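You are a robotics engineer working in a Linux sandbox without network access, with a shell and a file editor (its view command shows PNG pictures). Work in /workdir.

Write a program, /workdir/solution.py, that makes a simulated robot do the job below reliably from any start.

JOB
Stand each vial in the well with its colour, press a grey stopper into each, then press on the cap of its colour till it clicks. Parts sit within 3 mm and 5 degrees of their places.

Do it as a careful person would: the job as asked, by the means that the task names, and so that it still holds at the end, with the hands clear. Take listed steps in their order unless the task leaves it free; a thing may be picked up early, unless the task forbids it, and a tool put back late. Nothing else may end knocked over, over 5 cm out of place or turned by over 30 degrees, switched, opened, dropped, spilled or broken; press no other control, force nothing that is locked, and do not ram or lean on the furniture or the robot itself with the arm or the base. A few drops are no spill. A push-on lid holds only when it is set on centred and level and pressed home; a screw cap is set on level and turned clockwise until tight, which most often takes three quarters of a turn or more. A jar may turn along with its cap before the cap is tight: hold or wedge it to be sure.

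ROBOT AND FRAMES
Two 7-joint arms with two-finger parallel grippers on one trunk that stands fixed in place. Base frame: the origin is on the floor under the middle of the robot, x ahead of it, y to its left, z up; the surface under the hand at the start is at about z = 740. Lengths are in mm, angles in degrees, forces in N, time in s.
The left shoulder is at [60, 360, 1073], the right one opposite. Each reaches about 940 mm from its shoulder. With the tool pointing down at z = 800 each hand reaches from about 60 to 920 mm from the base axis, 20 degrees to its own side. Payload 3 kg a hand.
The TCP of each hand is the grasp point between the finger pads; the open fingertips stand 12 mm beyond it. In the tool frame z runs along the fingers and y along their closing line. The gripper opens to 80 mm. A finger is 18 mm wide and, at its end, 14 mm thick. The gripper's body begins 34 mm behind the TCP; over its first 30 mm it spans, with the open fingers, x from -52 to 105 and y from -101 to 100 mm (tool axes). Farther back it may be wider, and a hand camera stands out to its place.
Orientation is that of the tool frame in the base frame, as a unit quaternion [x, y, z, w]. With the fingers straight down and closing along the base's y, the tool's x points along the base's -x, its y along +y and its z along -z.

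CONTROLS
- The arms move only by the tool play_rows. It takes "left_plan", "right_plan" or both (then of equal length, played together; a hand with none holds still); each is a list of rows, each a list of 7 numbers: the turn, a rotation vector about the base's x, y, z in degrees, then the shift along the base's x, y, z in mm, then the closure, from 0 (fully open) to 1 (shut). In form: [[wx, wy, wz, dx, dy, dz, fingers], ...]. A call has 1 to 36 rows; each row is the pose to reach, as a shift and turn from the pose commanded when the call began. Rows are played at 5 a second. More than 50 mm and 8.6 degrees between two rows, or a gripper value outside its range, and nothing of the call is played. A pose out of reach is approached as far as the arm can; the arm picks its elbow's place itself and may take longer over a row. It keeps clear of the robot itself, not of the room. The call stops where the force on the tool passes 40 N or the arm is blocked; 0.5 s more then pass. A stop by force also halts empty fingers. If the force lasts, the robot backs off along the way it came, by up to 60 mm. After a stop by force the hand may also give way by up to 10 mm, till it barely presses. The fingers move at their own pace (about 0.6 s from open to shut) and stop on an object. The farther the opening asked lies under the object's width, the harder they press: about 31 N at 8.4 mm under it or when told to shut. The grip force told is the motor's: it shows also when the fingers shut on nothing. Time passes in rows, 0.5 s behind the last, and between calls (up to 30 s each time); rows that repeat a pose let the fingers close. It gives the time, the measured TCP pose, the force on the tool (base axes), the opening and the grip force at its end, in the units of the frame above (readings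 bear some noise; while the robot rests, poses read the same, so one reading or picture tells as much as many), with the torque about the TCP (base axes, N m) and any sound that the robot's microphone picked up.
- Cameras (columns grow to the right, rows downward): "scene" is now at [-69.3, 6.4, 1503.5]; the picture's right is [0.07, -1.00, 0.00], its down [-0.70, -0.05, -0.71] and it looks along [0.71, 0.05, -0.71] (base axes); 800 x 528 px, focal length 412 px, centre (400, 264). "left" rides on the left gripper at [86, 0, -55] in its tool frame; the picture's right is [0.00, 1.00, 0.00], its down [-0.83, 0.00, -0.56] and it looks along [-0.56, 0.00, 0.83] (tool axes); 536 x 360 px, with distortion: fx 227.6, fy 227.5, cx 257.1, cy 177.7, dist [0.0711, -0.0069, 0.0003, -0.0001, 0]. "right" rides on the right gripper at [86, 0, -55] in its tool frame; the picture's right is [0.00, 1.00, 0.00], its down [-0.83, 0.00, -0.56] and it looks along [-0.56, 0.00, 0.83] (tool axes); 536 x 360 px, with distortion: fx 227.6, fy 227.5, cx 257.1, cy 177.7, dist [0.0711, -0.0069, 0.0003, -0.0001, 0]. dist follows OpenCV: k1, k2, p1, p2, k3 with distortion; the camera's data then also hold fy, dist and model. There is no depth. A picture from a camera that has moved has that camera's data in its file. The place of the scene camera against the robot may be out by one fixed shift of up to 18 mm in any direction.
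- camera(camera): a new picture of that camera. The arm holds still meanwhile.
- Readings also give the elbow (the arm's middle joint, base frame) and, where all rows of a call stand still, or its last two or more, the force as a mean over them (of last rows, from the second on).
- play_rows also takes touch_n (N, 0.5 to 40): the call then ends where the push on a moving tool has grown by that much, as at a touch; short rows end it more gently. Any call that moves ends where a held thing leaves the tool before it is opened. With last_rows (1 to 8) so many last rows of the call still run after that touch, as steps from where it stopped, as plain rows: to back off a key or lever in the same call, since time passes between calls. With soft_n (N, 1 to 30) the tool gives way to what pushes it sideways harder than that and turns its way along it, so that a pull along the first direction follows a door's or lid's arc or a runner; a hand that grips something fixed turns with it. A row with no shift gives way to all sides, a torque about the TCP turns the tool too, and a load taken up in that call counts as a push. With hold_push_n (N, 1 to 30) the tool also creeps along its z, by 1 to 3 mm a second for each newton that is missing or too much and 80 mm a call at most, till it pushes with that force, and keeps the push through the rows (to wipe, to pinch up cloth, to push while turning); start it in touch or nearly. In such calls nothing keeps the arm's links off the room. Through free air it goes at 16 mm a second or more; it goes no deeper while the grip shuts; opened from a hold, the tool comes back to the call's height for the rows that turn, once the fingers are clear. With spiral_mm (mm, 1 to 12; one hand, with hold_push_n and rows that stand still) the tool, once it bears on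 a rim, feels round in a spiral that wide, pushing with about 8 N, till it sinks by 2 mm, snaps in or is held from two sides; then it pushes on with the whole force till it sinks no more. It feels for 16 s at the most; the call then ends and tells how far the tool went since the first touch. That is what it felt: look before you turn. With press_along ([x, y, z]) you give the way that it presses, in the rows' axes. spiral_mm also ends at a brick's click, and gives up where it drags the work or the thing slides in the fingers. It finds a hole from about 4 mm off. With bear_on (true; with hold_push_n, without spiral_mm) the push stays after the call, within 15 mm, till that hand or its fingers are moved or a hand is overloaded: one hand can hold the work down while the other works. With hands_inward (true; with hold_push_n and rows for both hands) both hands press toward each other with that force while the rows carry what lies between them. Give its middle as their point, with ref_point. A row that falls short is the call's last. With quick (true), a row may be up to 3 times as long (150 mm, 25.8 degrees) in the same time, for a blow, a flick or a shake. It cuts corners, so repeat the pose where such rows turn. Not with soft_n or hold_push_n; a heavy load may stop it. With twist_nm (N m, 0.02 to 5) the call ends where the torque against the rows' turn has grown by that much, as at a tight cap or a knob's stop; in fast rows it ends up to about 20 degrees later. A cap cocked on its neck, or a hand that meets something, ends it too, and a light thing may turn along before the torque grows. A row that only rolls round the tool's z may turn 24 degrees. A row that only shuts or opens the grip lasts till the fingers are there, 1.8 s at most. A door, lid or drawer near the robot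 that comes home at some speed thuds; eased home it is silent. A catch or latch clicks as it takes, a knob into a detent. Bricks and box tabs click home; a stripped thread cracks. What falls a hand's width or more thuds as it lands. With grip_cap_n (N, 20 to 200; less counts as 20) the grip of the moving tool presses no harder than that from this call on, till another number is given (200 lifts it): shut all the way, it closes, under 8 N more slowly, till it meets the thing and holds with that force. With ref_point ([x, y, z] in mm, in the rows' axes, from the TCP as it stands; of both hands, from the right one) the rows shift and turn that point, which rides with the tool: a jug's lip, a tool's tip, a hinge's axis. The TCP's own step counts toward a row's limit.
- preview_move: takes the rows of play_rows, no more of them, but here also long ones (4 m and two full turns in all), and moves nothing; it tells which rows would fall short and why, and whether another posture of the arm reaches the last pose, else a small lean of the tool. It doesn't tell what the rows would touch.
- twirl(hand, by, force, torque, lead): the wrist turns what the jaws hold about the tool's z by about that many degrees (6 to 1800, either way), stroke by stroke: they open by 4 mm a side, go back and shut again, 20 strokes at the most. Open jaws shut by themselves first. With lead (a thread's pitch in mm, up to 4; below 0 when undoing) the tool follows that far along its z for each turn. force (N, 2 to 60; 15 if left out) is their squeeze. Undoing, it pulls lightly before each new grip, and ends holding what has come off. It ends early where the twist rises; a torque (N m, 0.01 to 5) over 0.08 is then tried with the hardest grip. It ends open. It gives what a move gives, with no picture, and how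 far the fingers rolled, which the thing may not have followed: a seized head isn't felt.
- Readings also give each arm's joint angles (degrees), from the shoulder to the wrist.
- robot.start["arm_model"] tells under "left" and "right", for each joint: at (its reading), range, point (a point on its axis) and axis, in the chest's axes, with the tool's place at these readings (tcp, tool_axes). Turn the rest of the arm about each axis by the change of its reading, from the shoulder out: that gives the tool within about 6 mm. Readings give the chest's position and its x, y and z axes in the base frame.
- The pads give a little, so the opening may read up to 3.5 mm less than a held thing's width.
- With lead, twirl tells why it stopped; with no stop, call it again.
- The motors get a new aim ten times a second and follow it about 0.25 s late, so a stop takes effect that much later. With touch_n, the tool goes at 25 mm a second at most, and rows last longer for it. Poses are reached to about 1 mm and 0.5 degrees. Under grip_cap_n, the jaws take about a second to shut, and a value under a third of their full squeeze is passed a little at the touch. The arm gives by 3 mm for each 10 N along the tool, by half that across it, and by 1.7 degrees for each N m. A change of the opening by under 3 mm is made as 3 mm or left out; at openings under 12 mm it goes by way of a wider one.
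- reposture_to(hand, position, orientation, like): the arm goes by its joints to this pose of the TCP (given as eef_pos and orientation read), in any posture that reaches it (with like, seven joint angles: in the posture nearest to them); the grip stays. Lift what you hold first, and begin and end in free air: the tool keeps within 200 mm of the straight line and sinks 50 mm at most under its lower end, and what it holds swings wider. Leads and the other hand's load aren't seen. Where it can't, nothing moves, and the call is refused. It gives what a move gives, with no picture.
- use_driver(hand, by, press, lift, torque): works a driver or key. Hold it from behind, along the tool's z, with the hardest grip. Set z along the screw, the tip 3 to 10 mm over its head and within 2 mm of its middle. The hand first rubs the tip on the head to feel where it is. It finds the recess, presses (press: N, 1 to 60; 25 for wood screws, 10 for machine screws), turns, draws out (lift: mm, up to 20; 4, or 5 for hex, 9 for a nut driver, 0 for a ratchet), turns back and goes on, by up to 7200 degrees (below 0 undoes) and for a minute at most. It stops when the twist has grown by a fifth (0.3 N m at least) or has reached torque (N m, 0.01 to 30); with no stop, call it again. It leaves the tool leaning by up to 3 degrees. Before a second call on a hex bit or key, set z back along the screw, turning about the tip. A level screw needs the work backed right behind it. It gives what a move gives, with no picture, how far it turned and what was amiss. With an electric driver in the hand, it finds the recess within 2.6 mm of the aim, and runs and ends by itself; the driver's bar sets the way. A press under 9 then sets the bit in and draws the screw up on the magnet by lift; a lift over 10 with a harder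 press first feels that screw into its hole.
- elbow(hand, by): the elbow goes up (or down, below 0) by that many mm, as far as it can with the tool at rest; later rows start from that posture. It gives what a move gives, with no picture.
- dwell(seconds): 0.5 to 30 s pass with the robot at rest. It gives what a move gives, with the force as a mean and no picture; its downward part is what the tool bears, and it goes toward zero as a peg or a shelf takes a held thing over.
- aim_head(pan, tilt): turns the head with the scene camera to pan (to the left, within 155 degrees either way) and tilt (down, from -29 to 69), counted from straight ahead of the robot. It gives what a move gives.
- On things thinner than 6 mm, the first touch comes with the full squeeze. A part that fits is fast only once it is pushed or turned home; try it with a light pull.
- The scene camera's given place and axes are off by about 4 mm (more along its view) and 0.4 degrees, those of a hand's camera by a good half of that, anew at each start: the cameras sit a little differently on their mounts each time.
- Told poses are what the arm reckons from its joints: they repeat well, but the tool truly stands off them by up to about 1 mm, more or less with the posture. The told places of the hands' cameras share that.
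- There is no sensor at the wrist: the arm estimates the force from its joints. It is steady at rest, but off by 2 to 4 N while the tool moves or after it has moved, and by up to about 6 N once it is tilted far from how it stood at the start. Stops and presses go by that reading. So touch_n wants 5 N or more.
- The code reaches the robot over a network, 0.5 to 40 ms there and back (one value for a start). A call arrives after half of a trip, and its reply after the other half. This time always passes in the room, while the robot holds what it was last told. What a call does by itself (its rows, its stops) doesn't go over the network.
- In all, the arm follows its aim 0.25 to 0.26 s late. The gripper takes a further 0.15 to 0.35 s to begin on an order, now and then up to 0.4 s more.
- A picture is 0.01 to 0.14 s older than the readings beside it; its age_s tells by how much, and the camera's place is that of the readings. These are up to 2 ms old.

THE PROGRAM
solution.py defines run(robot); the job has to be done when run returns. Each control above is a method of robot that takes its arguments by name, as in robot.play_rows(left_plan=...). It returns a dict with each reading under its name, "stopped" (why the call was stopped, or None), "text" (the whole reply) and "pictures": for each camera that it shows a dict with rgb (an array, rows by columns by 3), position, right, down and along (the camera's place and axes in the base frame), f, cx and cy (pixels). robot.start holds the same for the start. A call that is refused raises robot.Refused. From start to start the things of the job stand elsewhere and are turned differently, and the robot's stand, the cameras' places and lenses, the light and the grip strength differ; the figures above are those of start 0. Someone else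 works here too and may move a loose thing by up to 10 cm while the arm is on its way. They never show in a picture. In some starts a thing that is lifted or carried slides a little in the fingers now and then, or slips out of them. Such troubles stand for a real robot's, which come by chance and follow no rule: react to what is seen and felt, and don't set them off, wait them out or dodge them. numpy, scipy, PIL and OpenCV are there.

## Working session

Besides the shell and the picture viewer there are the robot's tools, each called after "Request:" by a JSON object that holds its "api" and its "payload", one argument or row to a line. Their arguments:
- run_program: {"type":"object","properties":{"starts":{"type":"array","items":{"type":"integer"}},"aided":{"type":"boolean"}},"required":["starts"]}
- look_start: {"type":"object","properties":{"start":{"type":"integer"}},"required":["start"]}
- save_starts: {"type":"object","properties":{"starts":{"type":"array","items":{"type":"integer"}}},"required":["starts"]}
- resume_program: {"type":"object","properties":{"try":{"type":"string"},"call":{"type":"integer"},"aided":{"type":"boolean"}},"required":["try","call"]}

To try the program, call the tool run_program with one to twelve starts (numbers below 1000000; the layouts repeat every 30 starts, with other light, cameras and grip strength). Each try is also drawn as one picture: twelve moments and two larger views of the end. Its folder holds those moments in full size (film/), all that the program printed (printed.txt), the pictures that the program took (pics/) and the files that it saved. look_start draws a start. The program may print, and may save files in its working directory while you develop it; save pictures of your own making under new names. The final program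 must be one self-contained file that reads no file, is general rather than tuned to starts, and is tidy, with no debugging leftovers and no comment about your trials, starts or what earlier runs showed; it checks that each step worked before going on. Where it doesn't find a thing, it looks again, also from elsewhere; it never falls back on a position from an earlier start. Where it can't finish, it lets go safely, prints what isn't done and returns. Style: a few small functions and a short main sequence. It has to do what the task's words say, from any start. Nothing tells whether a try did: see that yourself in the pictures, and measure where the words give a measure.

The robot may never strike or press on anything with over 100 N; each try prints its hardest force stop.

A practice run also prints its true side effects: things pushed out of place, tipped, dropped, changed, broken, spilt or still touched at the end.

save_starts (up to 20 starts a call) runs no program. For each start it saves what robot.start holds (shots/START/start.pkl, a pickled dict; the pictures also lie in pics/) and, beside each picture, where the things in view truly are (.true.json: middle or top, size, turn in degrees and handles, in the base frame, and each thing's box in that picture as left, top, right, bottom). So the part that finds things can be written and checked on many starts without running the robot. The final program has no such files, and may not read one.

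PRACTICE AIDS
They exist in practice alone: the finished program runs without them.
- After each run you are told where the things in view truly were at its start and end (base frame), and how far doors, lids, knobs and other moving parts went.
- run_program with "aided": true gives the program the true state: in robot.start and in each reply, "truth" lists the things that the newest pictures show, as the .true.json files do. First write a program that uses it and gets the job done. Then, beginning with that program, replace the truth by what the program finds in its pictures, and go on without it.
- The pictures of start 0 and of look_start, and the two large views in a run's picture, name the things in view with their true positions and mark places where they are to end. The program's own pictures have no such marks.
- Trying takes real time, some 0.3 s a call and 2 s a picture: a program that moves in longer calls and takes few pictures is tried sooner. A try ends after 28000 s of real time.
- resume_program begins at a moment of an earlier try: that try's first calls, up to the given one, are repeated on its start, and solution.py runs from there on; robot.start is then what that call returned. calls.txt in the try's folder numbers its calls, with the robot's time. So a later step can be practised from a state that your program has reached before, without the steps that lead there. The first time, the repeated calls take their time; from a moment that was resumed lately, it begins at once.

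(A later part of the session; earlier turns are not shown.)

```bash
cd /workdir; cat src/f_job.py dev/note.py build.sh
```

```text
# ---------------------------------------------------------------- the job

# Poses of the left hand (x, y, z, yaw, lean) for looking round; the right hand mirrors them.
LOOKOUTS = ((470, 260, 960, 0, 5), (690, 380, 1020, 0, -5), (700, 150, 1010, -15, -15))
MORE_LOOKOUTS = ((740, 300, 1000, 50, -15), (560, 420, 980, -60, 0), (430, 170, 1000, -20, -20))
PARKED = (400, 500, 1040, 0, 0)
HOVER = 888.0
RISE = {"vial": 52.0, "stopper": 55.0, "cap": 55.0}


def lookout(side, x, y, z, yaw, lean):
    sign = SIDES[side]
    return Pose(np.array([x, sign * y, z], float), turn(Z, sign * yaw) @ turn(Y, -lean) @ DOWN)


def hover(tool):
    return moved(tool, Z * max(HOVER - tool.p[2], 50))


class Cell:
    """The two hands and what they know of the scene."""

    def __init__(self, robot):
        self.robot = robot
        self.hands = {side: Hand(robot, side) for side in SIDES}
        self.scene = None

    def poses(self):
        return {side: hand.pose for side, hand in self.hands.items()}

    def look_from(self, places):
        """Both hands' views from each of these places."""
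        views = []
        for place in places:
            ways = {side: between(hand.pose, lookout(side, *place), 45) for side, hand in self.hands.items()}
            count = max(map(len, ways.values()))
            reply = self.robot.play_rows(**{side + "_plan": self.hands[side].rows(way + way[-1:] * (count - len(way)))
                                            for side, way in ways.items()})
            for hand in self.hands.values():
                hand.read(reply)
            views += [hand.look() for hand in self.hands.values()]
        return views

    def missing(self):
        """Each sort of part, with how many of them are neither known as loose nor fitted."""
        have = Counter((part.kind, part.colour) for part in self.scene.parts())
        need = Counter(sort for kind in ("cap", "vial", "stopper") for colour in COLOURS
                       for sort in [(kind, self.scene.seat(kind, colour).colour)])
        return list((need - have).items())

    def survey(self):
        """Looks round till fixtures and parts are found, or no place to look from is left."""
        old, views = self.scene, []
        for side, hand in self.hands.items():
            hand.opening = 80
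            if old:
                hand.travel(old, lookout(side, *LOOKOUTS[0]))
        for places, margin in ((LOOKOUTS, 130), (MORE_LOOKOUTS, 260)):
            views += self.look_from(places)
            board, block = old.board if old else find_board(views), find_block(views)
            if board and block:
                self.scene = Scene(board, find_leaflet(views, board), block)
                self.scene.fitted = old.fitted if old else set()
                for (kind, colour), count in self.missing():
                    self.scene.loose += self.scene.find(Part(kind, colour, None), count, views, margin)
                if not self.missing():
                    break
        if self.scene is old:
            raise Trouble("the board or the block is not in sight")

    def take_turn(self, side):
        """Gets the other hand out of the way."""
        for other, hand in self.hands.items():
            parked = lookout(other, *PARKED)
            if other != side and np.linalg.norm(hand.pose.p - parked.p) > 20:
                hand.travel(self.scene, parked)
        return self.hands[side]

    def second_view(self, hand):
        x, y, _ = hand.pose.R.T
        for shift in (y * 70, -y * 70, -x * 60, x * 60):
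            goal = moved(hand.pose, shift * [1, 1, 0])
            if strain(hand.side, goal) < np.inf and crowding(self.scene, goal, hand.width) < 1:
                hand.travel(self.scene, goal)
                break
        return hand.look()

    def look_closely(self, hand, part):
        """Corrects a loose part's pose from nearby; it may have been moved."""
        scene = self.scene.changed(without=part)
        views = [hand.look()]
        value, seen = scene.examine(part, part.pose.p, [scene.unblocked(views[0], part)], ())
        if value < SURE or part.tilt > 5 or scene.off_board(seen.pose.p) > -8:
            views.append(self.second_view(hand))
            value, seen = scene.examine(part, part.pose.p, [scene.unblocked(view, part) for view in views], TILTS[part.kind])
        note("close", part, seen, value, len(views))
        if value < SURE:
            others = [one for one in scene.find(part, 1, views, 260) if np.linalg.norm(one.pose.p - part.pose.p) < 150]
            if not others and value < FAIR + 0.1:
                raise Trouble(f"the {part} is no longer where it was")
            seen = others[0] if others else seen
        part.pose = seen.pose

    def pick(self, part, planner):
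        """Takes a loose part, by the best plan for it once it has been seen from nearby."""
        plan = planner()
        for _ in range(4):
            if not plan:
                return None
            hand, before = self.take_turn(plan.hold.side), part.pose.p
            hand.opening = plan.hold.width + PLAY
            hand.travel(self.scene, hover(plan.grasp))
            self.look_closely(hand, part)
            plan = planner()
            if plan and plan.hold.side == hand.side and np.linalg.norm(part.pose.p - before) < 15:
                break
        else:
            raise Trouble(f"the {part} does not keep its place")
        note("plan", part, plan)
        hand.opening = plan.hold.width + PLAY
        hand.travel(self.scene, hover(plan.grasp))
        if hand.feel(plan.grasp, 5, 9) and hand.pose.p[2] > plan.grasp.p[2] + 2:
            raise Trouble(f"the fingers met something on their way to the {part}")
        hand.grip(0)
        if not -6 < hand.width - plan.hold.width < 2.5:
            hand.grip(plan.hold.width + PLAY)
            raise Trouble(f"the fingers did not close on the {part}")
        inside = compose(inverse(hand.pose), compose(plan.grasp, plan.hold.pose))
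        hand.held = part.at(Pose(inside.p * [1, 0, 1], plan.hold.pose.R))
        self.scene.loose.remove(part)
        hand.shift(Z * (RISE["vial"] if part.kind == "vial" else HOVER - hand.pose.p[2]), 20)
        return plan

    def tool_for(self, hand, hold, goal):
        """The tool's pose that brings the held part, as it now sits, to the goal."""
        _, tool = best_tool(self.scene, hold, tool_poses(goal, hand.held.pose), hand.pose)
        if not tool:
            raise Trouble(f"the {hand.held} cannot be brought to its place in this grip")
        return tool

    def stage(self, part, usable):
        """Moves a part to a free spot of the board; tells whether there was a way."""
        plan = self.pick(part, lambda: plan_staging(self.scene, part, self.poses(), usable))
        if plan:
            self.set_down(self.hands[plan.hold.side], plan.hold, plan.goal)
        return bool(plan)

    def set_down(self, hand, hold, goal):
        hand.travel(self.scene, moved(self.tool_for(hand, hold, goal), Z * 50))
        hand.measure_held(hand.look())
        tool = self.tool_for(hand, hold, goal)
        hand.travel(self.scene, moved(tool, Z * 40))
        hand.feel(moved(tool, Z * 5), 5, 9)
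        hand.feel(moved(tool, -Z * 8), 2, 6)
        hand.release(hold.width)
        part = goal if goal.tilt > 45 else goal.at(flat_pose(*goal.pose.p)).resting(BOARD_TOP)
        self.scene.loose.append(part)
        hand.shift(hover(hand.pose).p - hand.pose.p)

    def aim(self, hand, kind, colour):
        """Measures the held part and its seat in one picture, and gives the seat."""
        view = hand.look()
        hand.measure_held(view)
        view = view.without([hand.carried().hull(2)])
        rings = view.without([self.scene.seat(*step).hull(2) for step in self.scene.fitted])
        block = refind_block(self.scene.block, [rings]) or find_block([rings])
        if not block:
            raise Trouble("the block is no longer where it was")
        note("block", self.scene.block, block)
        self.scene.block = block
        seat, vial = self.scene.seat(kind, colour), self.scene.seat("vial", colour)
        if kind == "vial":
            return seat
        seen = vial.at(fit(outline_of(vial), vial.pose, [view], SLIDE, (3, 2, 1.2, 1)))
        note("vial", vial, seen, score(seen, [view]))
        return seat.at(moved(seat.pose, seen.pose.p - vial.pose.p))

    def insert(self, hand, hold, kind, colour):
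        """Lowers the held part into its seat and lets go."""
        seat = self.scene.seat(kind, colour)
        for attempt in range(5):
            hand.travel(self.scene, moved(self.tool_for(hand, hold, seat), Z * RISE[kind]))
            before, seat = seat, self.aim(hand, kind, colour)
            if np.linalg.norm(seat.pose.p - before.pose.p) > 15:
                continue
            tool = self.tool_for(hand, hold, seat)
            entry = moved(tool, Z * ENTRY[kind])
            if angle(tool.R[:, 0], hand.pose.R[:, 0]) > 5:
                continue
            if not hand.feel(entry, 5, 9):
                hand.feel(moved(tool, -Z * 5), 2, 8)
            left = hand.carried().pose.p[2] - seat.pose.p[2]
            note("insert", hand, seat, tool, left)
            if left < SEATED[kind]:
                hand.release(hold.width)
                self.scene.fitted.add((kind, colour))
                return seat
            hand.shift(Z * (tool.p[2] + RISE[kind] - hand.pose.p[2]))
        raise Trouble(f"the {hand.held} does not go in")

    def press(self, hand, seat):
        """Presses on the seated part with the shut fingertips; tells whether it clicked."""
        hand.shift(Z * 22)
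        hand.grip(0)
        slope = hand.pose.R[2, 0]
        tip = TIP * [np.clip(-slope * 15, -1, 1), 1, 1]
        top = seat.pose.p + Z * DRUMS[seat.kind][-1][2]
        tool = Pose(top - hand.pose.R @ tip, hand.pose.R)
        for force in (26, 34):
            hand.follow(between(hand.pose, moved(tool, Z * 6), 10))
            hand.feel(moved(tool, -Z * 16), 1.2, force)
            if "snap" in hand.sounds:
                break
        hand.shift(Z * 40)
        return "snap" in hand.sounds

    def fit_next(self, kind):
        """Fits the easiest part of this kind, or else puts one where it can be fitted from."""
        scene, hands = self.scene, self.poses()
        pairs = [(part, colour) for colour in COLOURS if (kind, colour) not in scene.fitted
                 for part in scene.loose if (part.kind, part.colour) == (kind, scene.seat(kind, colour).colour)]
        plans = [(plan_fitting(scene, part, scene.seat(kind, colour), hands), part, colour) for part, colour in pairs]
        if any(plan for plan, _, _ in plans):
            _, part, colour = min(plans, key=lambda three: three[0].cost if three[0] else np.inf)
            plan = self.pick(part, lambda: plan_fitting(scene, part, scene.seat(kind, colour), self.poses()))
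            if plan:
                hand = self.hands[plan.hold.side]
                hand.sounds = ""
                seat = self.insert(hand, plan.hold, kind, colour)
                if kind == "vial":
                    hand.shift(Z * 50)
                elif not self.press(hand, seat):
                    raise Trouble(f"the {seat} did not click")
        elif not any(self.stage(part, self.usable(part, colour)) for part, colour in pairs):
            raise Trouble(f"no {kind} is within reach")

    def future(self, part=None):
        """The scene once the vials stand in their wells."""
        scene = self.scene.changed(without=part, fitted=[("vial", colour) for colour in COLOURS])
        scene.loose = [one for one in scene.loose if one.kind != "vial"]
        return scene

    def usable(self, part, colour):
        """A test of whether the part could be fitted from a spot."""
        def test(spot):
            scene = self.scene.changed(without=part) if part.kind == "vial" else self.future(part)
            standing = part.at(flat_pose(*spot)).resting(BOARD_TOP)
            return plan_fitting(scene, standing, scene.seat(part.kind, colour), self.poses())
        return test

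    def clear_block(self):
        """Moves away a cap or stopper that the vials in their wells would shut in."""
        for part in self.scene.loose:
            if part.kind != "vial" and box_gap(*self.scene.boxes()[2], part.pose.p) < 110:
                now, later = (min((cost for cost, _, _ in grasps(scene, part, self.poses(), range(-60, 61, 10))), default=np.inf)
                              for scene in (self.scene, self.future()))
                if later > now + 3 and self.stage(part, self.usable(part, part.colour if part.kind == "cap" else "green")):
                    return True
        return False

    def recover(self):
        """Puts down what is held, lifts the hands and looks round anew."""
        for hand in self.hands.values():
            if hand.held:
                hand.shift(Z * max(HOVER + 60 - hand.pose.p[2], 0))
                hold, spots = Hold(hand.side, hand.held.pose, hand.width + 2, 0), free_spots(self.scene, hand.carried())
                for tilts, spot in product((RIGHTS_ITSELF[hand.held.kind], (90,)), spots[:6]):
                    _, tool, goal = best_set_down(self.scene, hold, set_downs(hand.held, spot, tilts), hand.pose)
                    if tool:
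                        self.set_down(hand, hold, goal)
                        break
            hand.shift(Z * max(HOVER - hand.pose.p[2], 0))
        self.survey()


ENTRY = {"vial": 26.0, "stopper": 12.0, "cap": 17.0}
SEATED = {"vial": 4.0, "stopper": 4.5, "cap": 6.0}
STEPS = [(kind, colour) for kind in ("vial", "stopper", "cap") for colour in COLOURS]


def run(robot):
    cell, troubles = Cell(robot), 0
    cell.survey()
    while troubles < 8 and len(cell.scene.fitted) < len(STEPS):
        kind = next(kind for kind, colour in STEPS if (kind, colour) not in cell.scene.fitted)
        try:
            if kind != "vial" or not cell.clear_block():
                cell.fit_next(kind)
        except Trouble as trouble:
            print(trouble)
            troubles += 1
            cell.recover()
    for side, hand in cell.hands.items():
        hand.travel(cell.scene, lookout(side, *PARKED))
    print("not done:", [step for step in STEPS if step not in cell.scene.fitted])


# ---- debugging
import pickle, time, traceback
np.set_printoptions(suppress=True, precision=1, linewidth=200)
DBG = {"clock": 0, "truth": [], "n": 0, "log": [], "calls": 0}
def _t(part):
    nm = {"vial": part.colour + " label vial", "cap": part.colour + " vial cap", "stopper": "vial stopper"}[part.kind]
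    c = [t for t in DBG["truth"] if t["name"] == nm]
    if not c: return ""
    t = min(c, key=lambda t: np.linalg.norm(part.pose.p - t["centre"]))
    return "err %s t%d" % (part.pose.p - t["centre"], t["tilt"])
def _p(part): return "%s %s t%.0f>%.0f %s" % (part, part.pose.p, part.tilt, heading(part.pose.R[:, 2]), _t(part))
def _tool(t): return "%s l%.0f y%.0f" % (t.p, angle(t.R[:, 2], -Z), swing_of(t.R)[1])
def note(what, *a):
    s = None
    if what == "found": s = "%s %.2f" % (_p(a[0]), a[1])
    if what == "play":
        h, poses, opt, r = a; DBG["clock"] = r["clock"]
        s = "%s n%d %s w%.1f off%s F%s j%s %s %s %s" % (h.side[0], len(poses), _tool(h.pose), h.width, h.pose.p - poses[-1].p, np.array(r[h.side + "_ft_force"]), np.array(r[h.side + "_joint angles"]).round().astype(int), opt or "", r.get("heard") or "", (r["stopped"] or "")[:150])
    if what == "look":
        h, r = a; DBG["truth"] = r.get("truth", []); DBG["n"] += 1
        DBG["log"].append(dict(side=h.side, pose=tuple(h.pose), mount=tuple(h.mount), width=h.width, pic=r["pictures"][h.side], truth=DBG["truth"], held=h.held and (h.held.kind, h.held.colour, tuple(h.held.pose))))
        s = "#%d" % (DBG["n"] - 1)
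    if what == "held":
        h, part, steady, slid, values, used = a
        d = lambda p: "%s a%.1f" % ((p.p - part.pose.p) @ h.pose.R, np.degrees(np.arcsin(np.cross(part.pose.R[:, 2], p.R[:, 2]) @ h.pose.R[:, 1])))
        s = "%s steady %s %.2f slid %s %.2f %s %s" % (part, d(steady), values[0], d(slid), values[1], "SLID" if used else "", _t(part.at(slid if used else steady)))
    if what == "close": s = "%s moved %s %.2f views %d" % (_p(a[1]), a[1].pose.p - a[0].pose.p, a[2], a[3])
    if what == "plan":
        p = a[1]; s = "%s %s w%.0f pitch %.0f cost %.1f grasp %s goal %s t%.0f" % (a[0], p.hold.side, p.hold.width, np.degrees(np.arctan2(-p.hold.pose.R[0, 2], -p.hold.pose.R[2, 2])), p.cost, _tool(p.grasp), p.goal.pose.p, p.goal.tilt)
    if what == "block": s = "%s moved %s" % (a[1].p, a[1].p - a[0].p)
    if what == "vial": s = "off %s %.2f %s" % (a[1].pose.p - a[0].pose.p, a[2], _t(a[1]))
    if what == "insert": s = "%s left %.1f lateral %s" % (a[1], a[3], (a[0].carried().pose.p - a[1].pose.p)[:2])
    print("%.0f %s %s" % (DBG["clock"], what, s if s else a))
_run = run
def run(robot):
    try: _run(robot)
    except Exception: traceback.print_exc(file=__import__("sys").stdout); print("CRASH")
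    pickle.dump(DBG["log"], open("log.pkl", "wb"))
#!/bin/bash
# build.sh dev | final
cd /workdir
python - "$1" <<'P'
import glob,re,sys
s='\n\n'.join(open(f).read().rstrip('\n')+'\n' for f in sorted(glob.glob('src/[a-y]_*.py')))
if sys.argv[1]=='dev': s+=open('dev/note.py').read()
else: s=re.sub(r'(?m)^\s*note\(.*\)\n','',s)
open('solution.py','w').write(s)
P
python -m pyflakes solution.py 2>/dev/null; python -c "import solution"; wc -l solution.py
```

```bash
cd /workdir; ls runs/010_start5; cut -c1-190 runs/010_start5/printed.txt | grep -v " play " | grep -v " look "
```

```text
calls.txt
film
film.png
log.pkl
pics
printed.txt
solution.py
0 found red cap [ 615.4 -228.2  756.5] t0>0 err [ 0.4 -0.2  0.5] t0 0.93
0 found green cap [741.6  86.3 756.5] t0>0 err [-0.4  0.3  0.5] t0 0.89
0 found blue cap [ 693.1 -159.   756.5] t0>0 err [1.1 0.  0.5] t0 0.93
0 found red vial [748.3  -8.7 796. ] t0>0 err [ 0.3 -0.7  0. ] t0 0.69
0 found green vial [591.3 419.5 796. ] t0>0 err [-0.7  0.5  0. ] t0 0.68
0 found blue vial [701.7 363.4 796. ] t0>0 err [-0.3  1.4  0. ] t0 0.74
0 found grey stopper [ 637.6 -166.2  755.5] t0>0 err [ 0.6 -0.2  0.5] t0 0.94
0 found grey stopper [572.9 -66.6 755.5] t0>0 err [-0.1  0.4  0.5] t0 0.91
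0 found grey stopper [ 710.9 -280.3  755.5] t0>0 err [ 0.9 -0.3  0.5] t0 0.87
22 close blue vial [702.5 362.6 796. ] t0>0 err [0.5 0.6 0. ] t0 moved [ 0.9 -0.7  0. ] 0.61 views 1
22 plan blue vial left w32 pitch -0 cost 0.4 grasp [702.5 362.6 840.2] l0 y-15 goal [616.1 220.3 802. ] t0
31 held blue vial steady [ 0.5  0.  -0. ] a0.0 0.70 slid [ 2.5 -0.1 -4.2] a-0.6 0.60  err [ 0.   0.2 -0.6] t0
31 block [622.9 142.7 777. ] moved [0.1 0.2 0. ]
37 insert blue vial left -0.3 lateral [1.  0.1]
52 close red vial [748.2  -7.9 796. ] t0>0 err [0.2 0.1 0. ] t0 moved [-0.1  0.8  0. ] 0.80 views 2
52 plan red vial right w32 pitch -0 cost 0.8 grasp [748.2  -7.9 840.2] l0 y0 goal [629.2  65.  802. ] t0
62 held red vial steady [-0.   0.2  0. ] a0.0 0.82 slid [-4.3  0.2  8.7] a3.3 0.69  err [ 0.7 -0.2 -0.6] t0
62 block [623.6 142.  777. ] moved [ 0.7 -0.7  0. ]
68 insert red vial left 4.0 lateral [0.  0.7]
80 close green vial [591.6 419.6 796. ] t0>0 err [-0.4  0.6  0. ] t0 moved [0.2 0.1 0. ] 0.74 views 1
80 plan green vial left w32 pitch -0 cost 0.8 grasp [591.6 419.6 840.2] l0 y0 goal [623.6 142.  802. ] t0
90 held green vial steady [-0.2 -0.1  0. ] a0.0 0.81 slid [-0.4 -0.1  0.4] a0.2 0.82  err [ 0.1  0.5 -0.5] t0
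90 block [623.3 142.6 777. ] moved [-0.3  0.5  0. ]
96 insert green vial left 0.3 lateral [ 0.4 -0.3]
104 close grey stopper [573.5 -66.6 755.5] t0>0 err [0.5 0.4 0.5] t0 moved [ 0.6 -0.   0. ] 0.91 views 1
104 plan grey stopper left w31 pitch -0 cost 2.3 grasp [573.5 -66.6 766.7] l0 y0 goal [629.6  64.8 848.5] t0
117 held grey stopper steady [-0.8  0.1 -0. ] a0.0 0.33 slid [-10.1  -0.1   3.9] a-43.8 0.32  err [1.  0.9 0.2] t0
117 block [623.1 142.8 777. ] moved [-0.2  0.3  0. ]
117 vial off [ 0.5 -0.   0. ] 0.66 err [-0.   1.1  0. ] t0
122 insert grey stopper left 2.3 lateral [ 0.7 -0.3]
141 close grey stopper [ 710.4 -279.3  755.5] t0>0 err [0.4 0.7 0.5] t0 moved [-0.4  1.   0. ] 0.91 views 1
141 plan grey stopper right w31 pitch -0 cost 2.5 grasp [ 710.4 -279.3  766.7] l0 y0 goal [623.1 142.8 848.5] t0
156 held grey stopper steady [ 0.9 -1.7  0. ] a0.0 0.30 slid [ 4.3 -2.2  0.8] a-20.7 0.35 SLID err [-4.9 -2.2  0.7] t0
156 block [623.4 142.  777. ] moved [ 0.3 -0.8  0. ]
156 vial off [ 0.6 -0.5  0. ] 0.57 err [0.9 0.6 0. ] t0
162 held grey stopper steady [-2.6 -0.3 -1. ] a0.0 0.39 slid [-3.8 -1.1 -2. ] a-13.9 0.44 SLID err [0.9 3.2 2.3] t21
162 block [623.  142.1 777. ] moved [-0.4  0.1  0. ]
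162 vial off [-0.5  0.1  0. ] 0.51 err [-0.5  1.2  0. ] t0
164 held grey stopper steady [-1.5  2.7 -1.1] a0.0 0.18 slid [ 8.4  0.9 11.5] a-2.2 0.45 SLID err [11.4 -4.3 -1.9] t35
164 block [623.4 142.1 777. ] moved [0.4 0.  0. ]
164 vial off [0. 0. 0.] 0.00 err [0.4 1.1 0. ] t0
168 insert grey stopper left 8.4 lateral [-0.2  0.9]
171 held grey stopper steady [-1.   1.9 -0.8] a0.0 0.26 slid [-1.5  0.9 13. ] a3.5 0.65 SLID err [ 17.4  -8.3 -13. ] t37
171 block [623.3 142.1 777. ] moved [-0.1 -0.1  0. ]
171 vial off [0. 0. 0.] 0.00 err [-0.7  1.1  0. ] t0
175 insert grey stopper left -4.2 lateral [ 0.2 -0.2]
the grey stopper did not click
201 found red cap [ 615.  -227.8  756.5] t0>0 err [0.  0.2 0.5] t0 0.93
201 found green cap [741.4  86.2 756.5] t0>0 err [-0.6  0.2  0.5] t0 0.88
201 found blue cap [ 692.8 -158.4  756.5] t0>0 err [0.8 0.6 0.5] t0 0.93
201 found grey stopper [536.  183.1 755.5] t0>0 err [-1.   1.1  0.5] t0 0.91
217 close grey stopper [537.  182.6 755.5] t0>0 err [-0.   0.6  0.5] t0 moved [ 0.9 -0.5  0. ] 0.90 views 1
217 plan grey stopper right w31 pitch 10 cost 5.0 grasp [536.3 182.6 768.1] l10 y0 goal [616.3 220.1 848.5] t0
230 held grey stopper steady [-1.2  0.1  0.2] a0.0 0.52 slid [-4.4 -0.   2.7] a-2.0 0.55 SLID err [ 4.5  2.9 -2.3] t0
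230 block [623.  142.5 777. ] moved [0.1 0.2 0. ]
230 vial off [0.5 0.8 0. ] 0.62 err [0.3 1.  0. ] t0
232 held grey stopper steady [ 0.1  0.1 -0. ] a0.0 0.60 slid [-0.2  0.1  0.2] a-0.3 0.60  err [ 3.7  3.9 -1.9] t2
232 block [623.3 142.5 777. ] moved [ 0.3 -0.   0. ]
232 vial off [0.4 0.7 0. ] 0.67 err [0.6 1.  0. ] t0
237 insert grey stopper left 5.0 lateral [ 0.7 -0. ]
239 held grey stopper steady [ 0. -0. -0.] a0.0 0.54 slid [ 1.2  0.1 -0.9] a-0.0 0.56  err [ 3.7  4.2 -1.8] t2
239 block [623.  142.7 777. ] moved [-0.3  0.3  0. ]
239 vial off [0.6 0.4 0. ] 0.66 err [0.5 0.9 0. ] t0
244 insert grey stopper left 5.0 lateral [ 0.3 -0.2]
246 held grey stopper steady [ 0.  0. -0.] a0.0 0.57 slid [ 1.5  0.1 -1.1] a0.3 0.58  err [ 3.3  3.5 -2.5] t2
246 block [623.3 142.5 777. ] moved [ 0.2 -0.2  0. ]
246 vial off [0.3 0.6 0. ] 0.64 err [0.3 0.9 0. ] t0
251 insert grey stopper left 5.0 lateral [-0.   0.3]
254 held grey stopper steady [-0.  0.  0.] a0.0 0.55 slid [ 1.3  0.1 -1. ] a0.4 0.57  err [ 3.7  4.4 -2.8] t2
254 block [623.2 142.5 777. ] moved [-0. -0.  0.]
254 vial off [0.6 0.8 0. ] 0.65 err [0.6 1.  0. ] t0
258 insert grey stopper left 5.2 lateral [ 0.3 -0.1]
the grey stopper does not go in
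265 held grey stopper steady [-0.4 -0.1  0. ] a0.0 0.61 slid [ 2.6 -0.2 -2.3] a2.1 0.62  err [ 4.   2.7 -4.1] t18
280 found red cap [ 615.1 -227.9  756.5] t0>0 err [0.1 0.1 0.5] t0 0.93
280 found green cap [741.5  86.4 756.5] t0>0 err [-0.5  0.4  0.5] t0 0.88
280 found blue cap [ 692.8 -158.7  756.5] t0>0 err [0.8 0.3 0.5] t0 0.93
280 found grey stopper [ 637.2 -166.1  755.5] t0>0 err [ 0.2 -0.1  0.5] t0 0.93
297 close grey stopper [ 637.4 -165.   755.5] t0>0 err [0.4 1.  0.5] t0 moved [0.1 1.  0. ] 0.91 views 1
297 plan grey stopper left w31 pitch -0 cost 4.0 grasp [ 637.4 -165.   766.7] l0 y15 goal [616.3 220.3 848.5] t0
312 held grey stopper steady [-0.7 -0.5  0. ] a0.0 0.48 slid [-14.6   0.3  12. ] a-23.8 0.48  err [0.8 1.  0.3] t0
312 block [623.1 142.9 777. ] moved [0.2 0.3 0. ]
312 vial off [0.5 0.7 0. ] 0.59 err [0.2 1.4 0. ] t0
316 insert grey stopper left 2.4 lateral [ 0.9 -0.5]
335 close red cap [ 615.4 -227.6  756.5] t0>0 err [0.4 0.4 0.5] t0 moved [0.3 0.4 0. ] 0.89 views 1
335 plan red cap right w40 pitch -10 cost 3.8 grasp [ 616.  -227.6  766.1] l10 y0 goal [629.5  65.2 850.5] t0
350 held red cap steady [0.5 0.2 0.1] a0.0 0.85 slid [-0.2  0.1  0.7] a-0.5 0.86  err [-0.3  0.8 -0.2] t0
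350 block [623.7 142.4 777. ] moved [ 0.6 -0.5  0. ]
350 vial off [-0.  -0.5  0. ] 0.64 err [0.8 0.1 0. ] t0
355 insert red cap left -0.6 lateral [0.7 0.9]
370 close blue cap [ 692.3 -158.   756.5] t0>0 err [0.3 1.  0.5] t0 moved [-0.5  0.7  0. ] 0.89 views 1
370 plan blue cap right w40 pitch 10 cost 4.9 grasp [ 692.6 -158.6  766.1] l10 y120 goal [617.6 220.1 850.5] t0
the blue cap slipped out of the fingers
390 found green cap [741.6  86.  756.5] t0>0 err [-0.4 -0.   0.5] t0 0.87
390 found blue cap [ 693.5 -160.   756.5] t0>0 err [ 0.5 -0.   0.5] t0 0.93
408 close blue cap [ 693.  -158.7  756.5] t0>0 err [-0.   1.3  0.5] t0 moved [-0.6  1.3  0. ] 0.89 views 1
408 plan blue cap right w40 pitch 10 cost 4.8 grasp [ 693.3 -159.3  766.1] l10 y120 goal [616.3 220.2 850.5] t0
the blue cap slipped out of the fingers
427 found green cap [741.6  86.1 756.5] t0>0 err [-0.4  0.1  0.5] t0 0.87
427 found blue cap [ 695.1 -161.6  756.5] t0>0 err [ 0.1 -0.6  0.5] t0 0.93
444 close blue cap [ 694.4 -160.2  756.5] t0>0 err [-0.6  0.8  0.5] t0 moved [-0.7  1.4  0. ] 0.89 views 1
444 plan blue cap right w40 pitch 10 cost 4.8 grasp [ 694.7 -160.7  766.1] l10 y120 goal [616.4 220.2 850.5] t0
the blue cap slipped out of the fingers
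463 found green cap [742.   86.7 756.5] t0>0 err [0.  0.7 0.5] t0 0.85
463 found blue cap [ 696.3 -161.6  756.5] t0>0 err [ 0.3 -0.6  0.5] t0 0.93
480 close blue cap [ 695.4 -161.1  756.5] t0>0 err [-0.6 -0.1  0.5] t0 moved [-1.   0.5  0. ] 0.89 views 1
480 plan blue cap right w40 pitch 10 cost 4.8 grasp [ 695.7 -161.6  766.1] l10 y120 goal [616.5 220.5 850.5] t0
495 held blue cap steady [-0.8  0.1  0.1] a0.0 0.75 slid [-0.6  0.1 -0.5] a-2.1 0.84  err [ 0.7  1.6 -1. ] t1
495 block [623.  142.6 777. ] moved [-0.2 -0.3  0. ]
495 vial off [0.5 0.5 0. ] 0.59 err [0.4 0.9 0. ] t0
500 insert blue cap left -1.3 lateral [ 0.5 -0.2]
522 close green cap [741.2  87.1 756.5] t0>0 err [-0.8  1.1  0.5] t0 moved [-0.8  0.4  0. ] 0.83 views 1
522 plan green cap left w40 pitch -0 cost 5.6 grasp [741.2  87.1 764.7] l0 y45 goal [623.  142.6 850.5] t0
535 held green cap steady [-0.9  0.2 -0. ] a0.0 0.83 slid [-0.9  0.1 -0. ] a-0.8 0.83  err [ 0.5  1.3 -0.8] t0
535 block [623.3 142.7 777. ] moved [0.3 0.2 0. ]
535 vial off [0.3 0.9 0. ] 0.63 err [0.6 0.6 0. ] t0
540 insert green cap left -1.1 lateral [ 0.5 -0. ]
not done: []
```

```bash
cd /workdir; ls runs/010_start5/film runs/010_start5/*.png; head -30 runs/010_start5/calls.txt
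```

```text
runs/010_start5/film.png

runs/010_start5/film:
00_0s.png
01_29s.png
02_57s.png
03_84s.png
04_112s.png
05_149s.png
06_184s.png
07_230s.png
08_293s.png
09_370s.png
10_463s.png
11_556s.png
1 1.6 s play_rows
2 1.6 s camera
3 1.6 s camera
4 4.1 s play_rows
5 4.1 s camera
6 4.1 s camera
7 6.6 s play_rows
8 6.6 s camera
9 6.6 s camera
10 18.1 s play_rows
11 21.6 s play_rows
12 21.6 s camera
13 23.3 s play_rows
14 25.8 s play_rows
15 27.6 s play_rows
16 28.7 s play_rows
17 31.4 s play_rows
18 31.4 s camera
19 33.1 s play_rows
20 37.0 s play_rows
21 38.1 s play_rows
22 39.2 s play_rows
23 44.7 s play_rows
24 50.2 s play_rows
25 50.2 s camera
26 52.0 s play_rows
27 52.0 s camera
28 54.2 s play_rows
29 57.0 s play_rows
30 58.8 s play_rows
```

```bash
cd /workdir; awk '$1>=138 && $1<=186' runs/010_start5/printed.txt | cut -c1-230; echo ....; awk '$1>=366 && $1<=378' runs/010_start5/printed.txt | cut -c1-330;  awk '$1>=478 && $1<=496' runs/010_start5/printed.txt | cut -c1-230
```

```text
141 play r n17 [ 711.4 -280.   888.4] l0 y0 w44.6 off[0.5 0.3 0.4] F[ 2.3  1.7 -1. ] j[ 12  31  -5 103   4  46   4]   
141 look #15
141 close grey stopper [ 710.4 -279.3  755.5] t0>0 err [0.4 0.7 0.5] t0 moved [-0.4  1.   0. ] 0.91 views 1
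141 plan grey stopper right w31 pitch -0 cost 2.5 grasp [ 710.4 -279.3  766.7] l0 y0 goal [623.1 142.8 848.5] t0
143 play r n5 [ 710.5 -279.3  888.5] l0 y0 w44.6 off[0.1 0.  0.5] F[ 2.7  1.5 -0.6] j[ 12  31  -5 103   4  46   5]   
149 play r n25 [ 710.6 -279.3  765.7] l0 y0 w44.6 off[ 0.2  0.  -1. ] F[1.4 1.2 0.2] j[ 11  45  -4 101   5  35   4] {'touch_n': 9}  
150 play r n2 [ 710.6 -279.3  765.9] l0 y-0 w28.1 off[0.  0.  0.2] F[2.  1.1 0.9] j[ 11  44  -4 101   5  35   4]   
152 play r n7 [ 709.8 -279.7  888.1] l0 y-0 w28.1 off[-0.8 -0.4  0.1] F[ 2.1 -0.6 -3.5] j[ 11  31  -5 103   4  46   5]   
156 play r n19 [623.6 143.  913.9] l0 y0 w28.1 off[0.4 0.2 0. ] F[ 1.8  1.9 -2. ] j[41 48  1 70  0 62 42]   
156 look #16
156 held grey stopper steady [ 0.9 -1.7  0. ] a0.0 0.30 slid [ 4.3 -2.2  0.8] a-20.7 0.35 SLID err [-4.9 -2.2  0.7] t0
156 block [623.4 142.  777. ] moved [ 0.3 -0.8  0. ]
156 vial off [ 0.6 -0.5  0. ] 0.57 err [0.9 0.6 0. ] t0
161 play r n22 [616.4 143.2 913.4] l20 y143 w28.1 off[ 0.2 -0.5 -0.5] F[ 2.8  1.3 -2.7] j[ 35  45  15  78 -35  58 -78]   
162 play r n3 [615.9 144.3 912.7] l21 y150 w28.1 off[0.1 0.5 0.3] F[ 4.5  1.4 -2.5] j[ 35  45  15  78 -37  58 -85]   
162 look #17
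162 held grey stopper steady [-2.6 -0.3 -1. ] a0.0 0.39 slid [-3.8 -1.1 -2. ] a-13.9 0.44 SLID err [0.9 3.2 2.3] t21
162 block [623.  142.1 777. ] moved [-0.4  0.1  0. ]
162 vial off [-0.5  0.1  0. ] 0.51 err [-0.5  1.2  0. ] t0
164 play r n6 [615.6 142.4 911. ] l35 y150 w28.1 off[-0.3  0.1  0.3] F[ 3.9  1.5 -2.6] j[ 42  44   9  80 -48  59 -75]   
164 look #18
164 held grey stopper steady [-1.5  2.7 -1.1] a0.0 0.18 slid [ 8.4  0.9 11.5] a-2.2 0.45 SLID err [11.4 -4.3 -1.9] t35
164 block [623.4 142.1 777. ] moved [0.4 0.  0. ]
164 vial off [0. 0. 0.] 0.00 err [0.4 1.1 0. ] t0
166 play r n9 [605.8 150.  872. ] l37 y150 w28.1 off[0.6 0.1 0.3] F[ 3.8  2.9 -1.4] j[ 44  48   7  81 -52  56 -70] {'touch_n': 9}  
168 play r n9 [605.  150.9 868. ] l37 y150 w28.1 off[-0.2  1.  13.3] F[ 1.9  3.3 -1.4] j[ 45  48   7  80 -52  57 -69] {'touch_n': 8}  stopped in row 6 (right hand): the force on the tool changed by as much as was asked; the comman
168 insert grey stopper left 8.4 lateral [-0.2  0.9]
169 play r n2 [606.  149.7 914.5] l37 y150 w28.1 off[ 1.  -1.2 -0.2] F[ 1.9  1.5 -0.3] j[ 44  44   8  81 -50  60 -72]   
171 play r n5 [604.9 149.7 914.4] l37 y150 w28.1 off[-0.3 -0.2 -0.3] F[ 2.3  1.6 -0.6] j[ 44  44   8  81 -50  60 -72]   
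171 look #19
171 held grey stopper steady [-1.   1.9 -0.8] a0.0 0.26 slid [-1.5  0.9 13. ] a3.5 0.65 SLID err [ 17.4  -8.3 -13. ] t37
171 block [623.3 142.1 777. ] moved [-0.1 -0.1  0. ]
171 vial off [0. 0. 0.] 0.00 err [-0.7  1.1  0. ] t0
173 play r n7 [600.6 154.1 884.2] l33 y150 w28.1 off[-0.5  0.8 -0.3] F[ 2.7  1.1 -1.4] j[ 43  46   9  80 -48  57 -73] {'touch_n': 9}  
175 play r n9 [601.3 153.  868.3] l33 y150 w28.1 off[ 0.2 -0.3  0.8] F[ 2.2  2.5 -0.4] j[ 43  48   9  80 -49  56 -72] {'touch_n': 8}  
175 insert grey stopper left -4.2 lateral [ 0.2 -0.2]
176 play r n2 [601.4 152.9 868.4] l33 y150 w44.3 off[ 0.1 -0.1  0.1] F[ 2.1  2.4 -0.5] j[ 43  48   9  80 -49  56 -72]   
177 play r n1 [601.3 152.4 889.3] l33 y150 w44.3 off[-0.1 -0.5 -1.1] F[ 2.6  1.8 -3. ] j[ 43  46   9  81 -48  58 -73]   
178 play r n2 [601.6 152.4 890.1] l33 y150 w0.0 off[0.3 0.  0.8] F[ 2.6  1.9 -2.4] j[ 43  46   9  81 -48  58 -73]   
180 play r n3 [623.4 142.  875.8] l33 y150 w0.0 off[-0.7  0.4  0.2] F[ 2.   2.7 -1.3] j[ 41  48   8  78 -48  56 -74]   
184 play r n19 [624.4 142.6 864.8] l33 y150 w0.0 off[ 0.3  1.  11.2] F[2.  2.1 0.1] j[ 42  50   8  78 -49  55 -74] {'touch_n': 26}  stopped in row 19 (right hand): the force on the tool changed by as much as was asked; the command
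185 play r n2 [623.3 140.4 874.5] l33 y150 w0.0 off[-0.8 -1.2 -1.1] F[ 1.6  2.7 -2.4] j[ 41  48   8  79 -49  56 -74]   
....
370 play r n20 [ 693.  -158.5  888.9] l10 y120 w53.3 off[-0.1  0.8  0.9] F[ 1.9  0.4 -0.9] j[  -7   37   26   98   -8   51 -100]   
370 look #43
370 close blue cap [ 692.3 -158.   756.5] t0>0 err [0.3 1.  0.5] t0 moved [-0.5  0.7  0. ] 0.89 views 1
370 plan blue cap right w40 pitch 10 cost 4.9 grasp [ 692.6 -158.6  766.1] l10 y120 goal [617.6 220.1 850.5] t0
372 play r n5 [ 693.1 -158.5  887.9] l10 y120 w53.3 off[ 0.5  0.1 -0.1] F[ 1.7  0.8 -1.2] j[  -7   37   26   98   -8   51 -100]   
378 play r n25 [ 692.3 -159.5  766.1] l10 y120 w53.3 off[-0.3 -0.9  0. ] F[ 2.4  0.5 -0.9] j[  -4   50   23   96  -12   41 -100] {'touch_n': 9}  
480 play r n21 [ 696.4 -161.   887.9] l10 y120 w52.9 off[-0.2  1.1 -0.1] F[ 2.1  0.7 -0.3] j[-35  60  65  94 -48  64 -79]   
480 look #64
480 close blue cap [ 695.4 -161.1  756.5] t0>0 err [-0.6 -0.1  0.5] t0 moved [-1.   0.5  0. ] 0.89 views 1
480 plan blue cap right w40 pitch 10 cost 4.8 grasp [ 695.7 -161.6  766.1] l10 y120 goal [616.5 220.5 850.5] t0
482 play r n5 [ 696.3 -161.4  888.2] l10 y120 w52.9 off[0.6 0.2 0.2] F[ 1.6  0.5 -0.2] j[-35  60  65  94 -48  64 -79]   
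487 play r n25 [ 695.5 -161.8  766.2] l10 y120 w52.9 off[-0.2 -0.2  0.1] F[ 0.9  0.8 -1.8] j[-30  69  56  92 -55  55 -78] {'touch_n': 9}  
489 play r n2 [ 695.5 -161.7  766.1] l10 y120 w37.4 off[ 0.   0.1 -0.1] F[ 0.8  0.9 -1.8] j[-30  69  56  92 -55  55 -78]   
491 play r n7 [ 695.2 -162.6  888.4] l10 y120 w37.4 off[-0.3 -0.9  0.4] F[ 1.9  0.5 -1.7] j[-35  59  65  95 -48  63 -79]   
495 play r n18 [616.  220.2 914.6] l10 y60 w37.4 off[-0.1  0.3 -0.5] F[ 1.1  2.1 -2.1] j[ 19  63  48  62 -45  62   2]   
495 look #65
495 held blue cap steady [-0.8  0.1  0.1] a0.0 0.75 slid [-0.6  0.1 -0.5] a-2.1 0.84  err [ 0.7  1.6 -1. ] t1
495 block [623.  142.6 777. ] moved [-0.2 -0.3  0. ]
495 vial off [0.5 0.5 0. ] 0.59 err [0.4 0.9 0. ] t0
```

View /workdir/runs/010_start5/film.png

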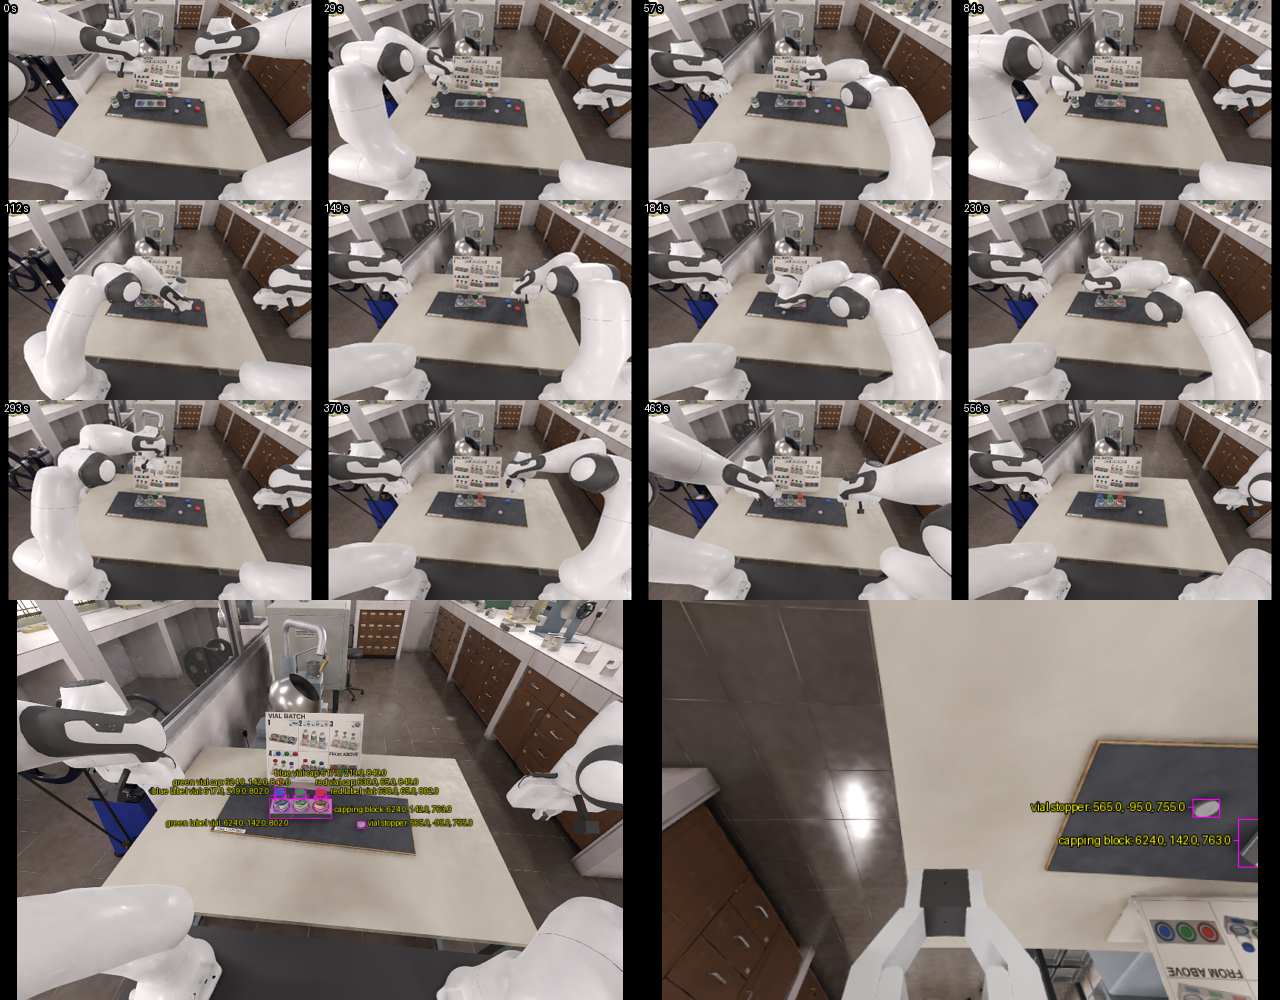

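```bash
cd /workdir; cat dev/h.py; cat grid.py
```

```text
import pickle,glob,json,time,sys,os
from functools import partial
for f in sorted(glob.glob('/workdir/src/[a-y]_*.py')): exec(compile(open(f).read(),f,'exec'))
np.set_printoptions(suppress=True,precision=2,linewidth=160)
def tool_of(r,h): return Pose(np.array(r[h+'_eef_pos'],float),Rotation.from_quat(r[h+'_orientation']).as_matrix())
NOM=np.array([85.6,0,-54.1])
def fixes(start):
    out={}
    for h in ('left','right'):
        pic=start['pictures'][h]; t=tool_of(start,h); told=told_camera(pic)
        m,s=find_mount(pic,t,start[h+'_gripper_width']),1
        out[h]=((told.p-placed(t,NOM),t.R.T@told.R),m,s)
    return out
def mkview(pic,fx,opening=80):
    told=told_camera(pic); R=told.R@fx[0][1].T; tool=Pose(told.p-fx[0][0]-R@NOM,R)
    v=View(pic,compose(tool,fx[1]))
    return v.without([placed(tool,[[x,sd*(opening/2+y),z] for x in (-11,12) for y,z in q]) for sd in (1,-1) for q in (((-1.5,13),(16,13),(-1.5,-6),(16,-6)),((6,-5),(16,-5),(10,-34),(30,-34),(30,-20)))])
def loadlog(s):
    log=pickle.load(open(f'/workdir/runs/008_start{s}/log.pkl','rb')); fx=fixes(log[0]); V=[]
    for r in log:
        for h,p in r['pictures'].items():
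            if h!='scene':
                v=mkview(p,fx[h]); v.tag=r['tag']; v.h=h; v.truth=r['truth']; V.append(v)
    return V
def draw(view,items,k=3,half=45,centre=None,half_mm=None):
    c=view.project(items[0][1].p if centre is None else centre)
    if half_mm: hp=half_mm*view.scale(items[0][1].p); k=half*k/hp; half=hp
    n=int(round(2*half*k))
    M=np.array([[k,0,-(c[0]-half)*k],[0,k,-(c[1]-half)*k]])
    im=cv2.warpAffine(np.clip(view.rgb*view.clear[...,None].clip(.6,1)*215,0,255).astype(np.uint8)[:,:,::-1].copy(),M,(n,n),flags=cv2.INTER_CUBIC)
    for o,pose in items:
        for u in trace(o,pose,view)[1]:
            q=M@[*u,1]; cv2.circle(im,(int(q[0]*16),int(q[1]*16)),20,(0,255,255),-1,cv2.LINE_AA,4)
    return im
def tile(ims,nc,out='/workdir/v/a.png'):
    H=max(i.shape[0] for i in ims);W=max(i.shape[1] for i in ims)
    ims=[cv2.copyMakeBorder(i,0,H-i.shape[0],0,W-i.shape[1],0) for i in ims]
    while len(ims)%nc: ims.append(np.zeros_like(ims[0]))
    cv2.imwrite(out,np.vstack([np.hstack(ims[i:i+nc]) for i in range(0,len(ims),nc)]))
STARTS=[31,33,42,44,49,51,55,57]
def loadshot(s):
    st=pickle.load(open(f'/workdir/shots/{s}/start.pkl','rb')); fx=fixes(st); V=[]
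    for h in ('left','right'):
        v=mkview(st['pictures'][h],fx[h]); v.h=h; v.tag='start'; V.append(v)
    return V
def truth(s):
    T={}
    for c in ['scene','left','right']:
        for t in json.load(open(f'/workdir/shots/{s%30}/pics/000_{c}.true.json'))['things']: T[(t['name'],tuple(t['centre']))]=t
    return list(T.values())

def loadsets():
    out=[]
    for s,L in pickle.load(open('/workdir/v/sets.pkl','rb')):
        V=[]
        for d in L:
            v=View.__new__(View); v.__dict__.update(d); V.append(v)
        out.append((s,V))
    return out
def load9(s):
    log=pickle.load(open(f'/workdir/runs/009_start{s}/log.pkl','rb')); fx=fixes(log[0]); V=[]
    for r in log[1:]:
        for h,p in r['pictures'].items():
            v=mkview(p,fx[h]); v.tag=r['tag']; v.h=h; v.tool=Pose(*r['tool']); v.joints=r['joints']; v.told=told_camera(p); v.fx=fx[h]; v.age=p.get('age_s'); V.append(v)
    return V
def note(*a): pass
import sys,cv2,numpy as np
out,k,nc=sys.argv[1],float(sys.argv[2]),int(sys.argv[3])
ims=[]
for f in sys.argv[4:]:
    box=None
    if '@' in f: f,b=f.split('@'); box=[int(x) for x in b.split(',')]
    im=cv2.imread(f)
    if box: im=im[box[1]:box[3],box[0]:box[2]]
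    im=cv2.resize(im,None,fx=k,fy=k,interpolation=cv2.INTER_CUBIC if k>1 else cv2.INTER_AREA)
    cv2.putText(im,f.split('/')[-1][:-4],(5,16),0,.5,(0,255,255),1)
    ims.append(im)
H=max(i.shape[0] for i in ims);W=max(i.shape[1] for i in ims)
ims=[cv2.copyMakeBorder(i,0,H-i.shape[0],0,W-i.shape[1],0) for i in ims]
while len(ims)%nc: ims.append(np.zeros_like(ims[0]))
cv2.imwrite(out,np.vstack([np.hstack(ims[i:i+nc]) for i in range(0,len(ims),nc)]))
```

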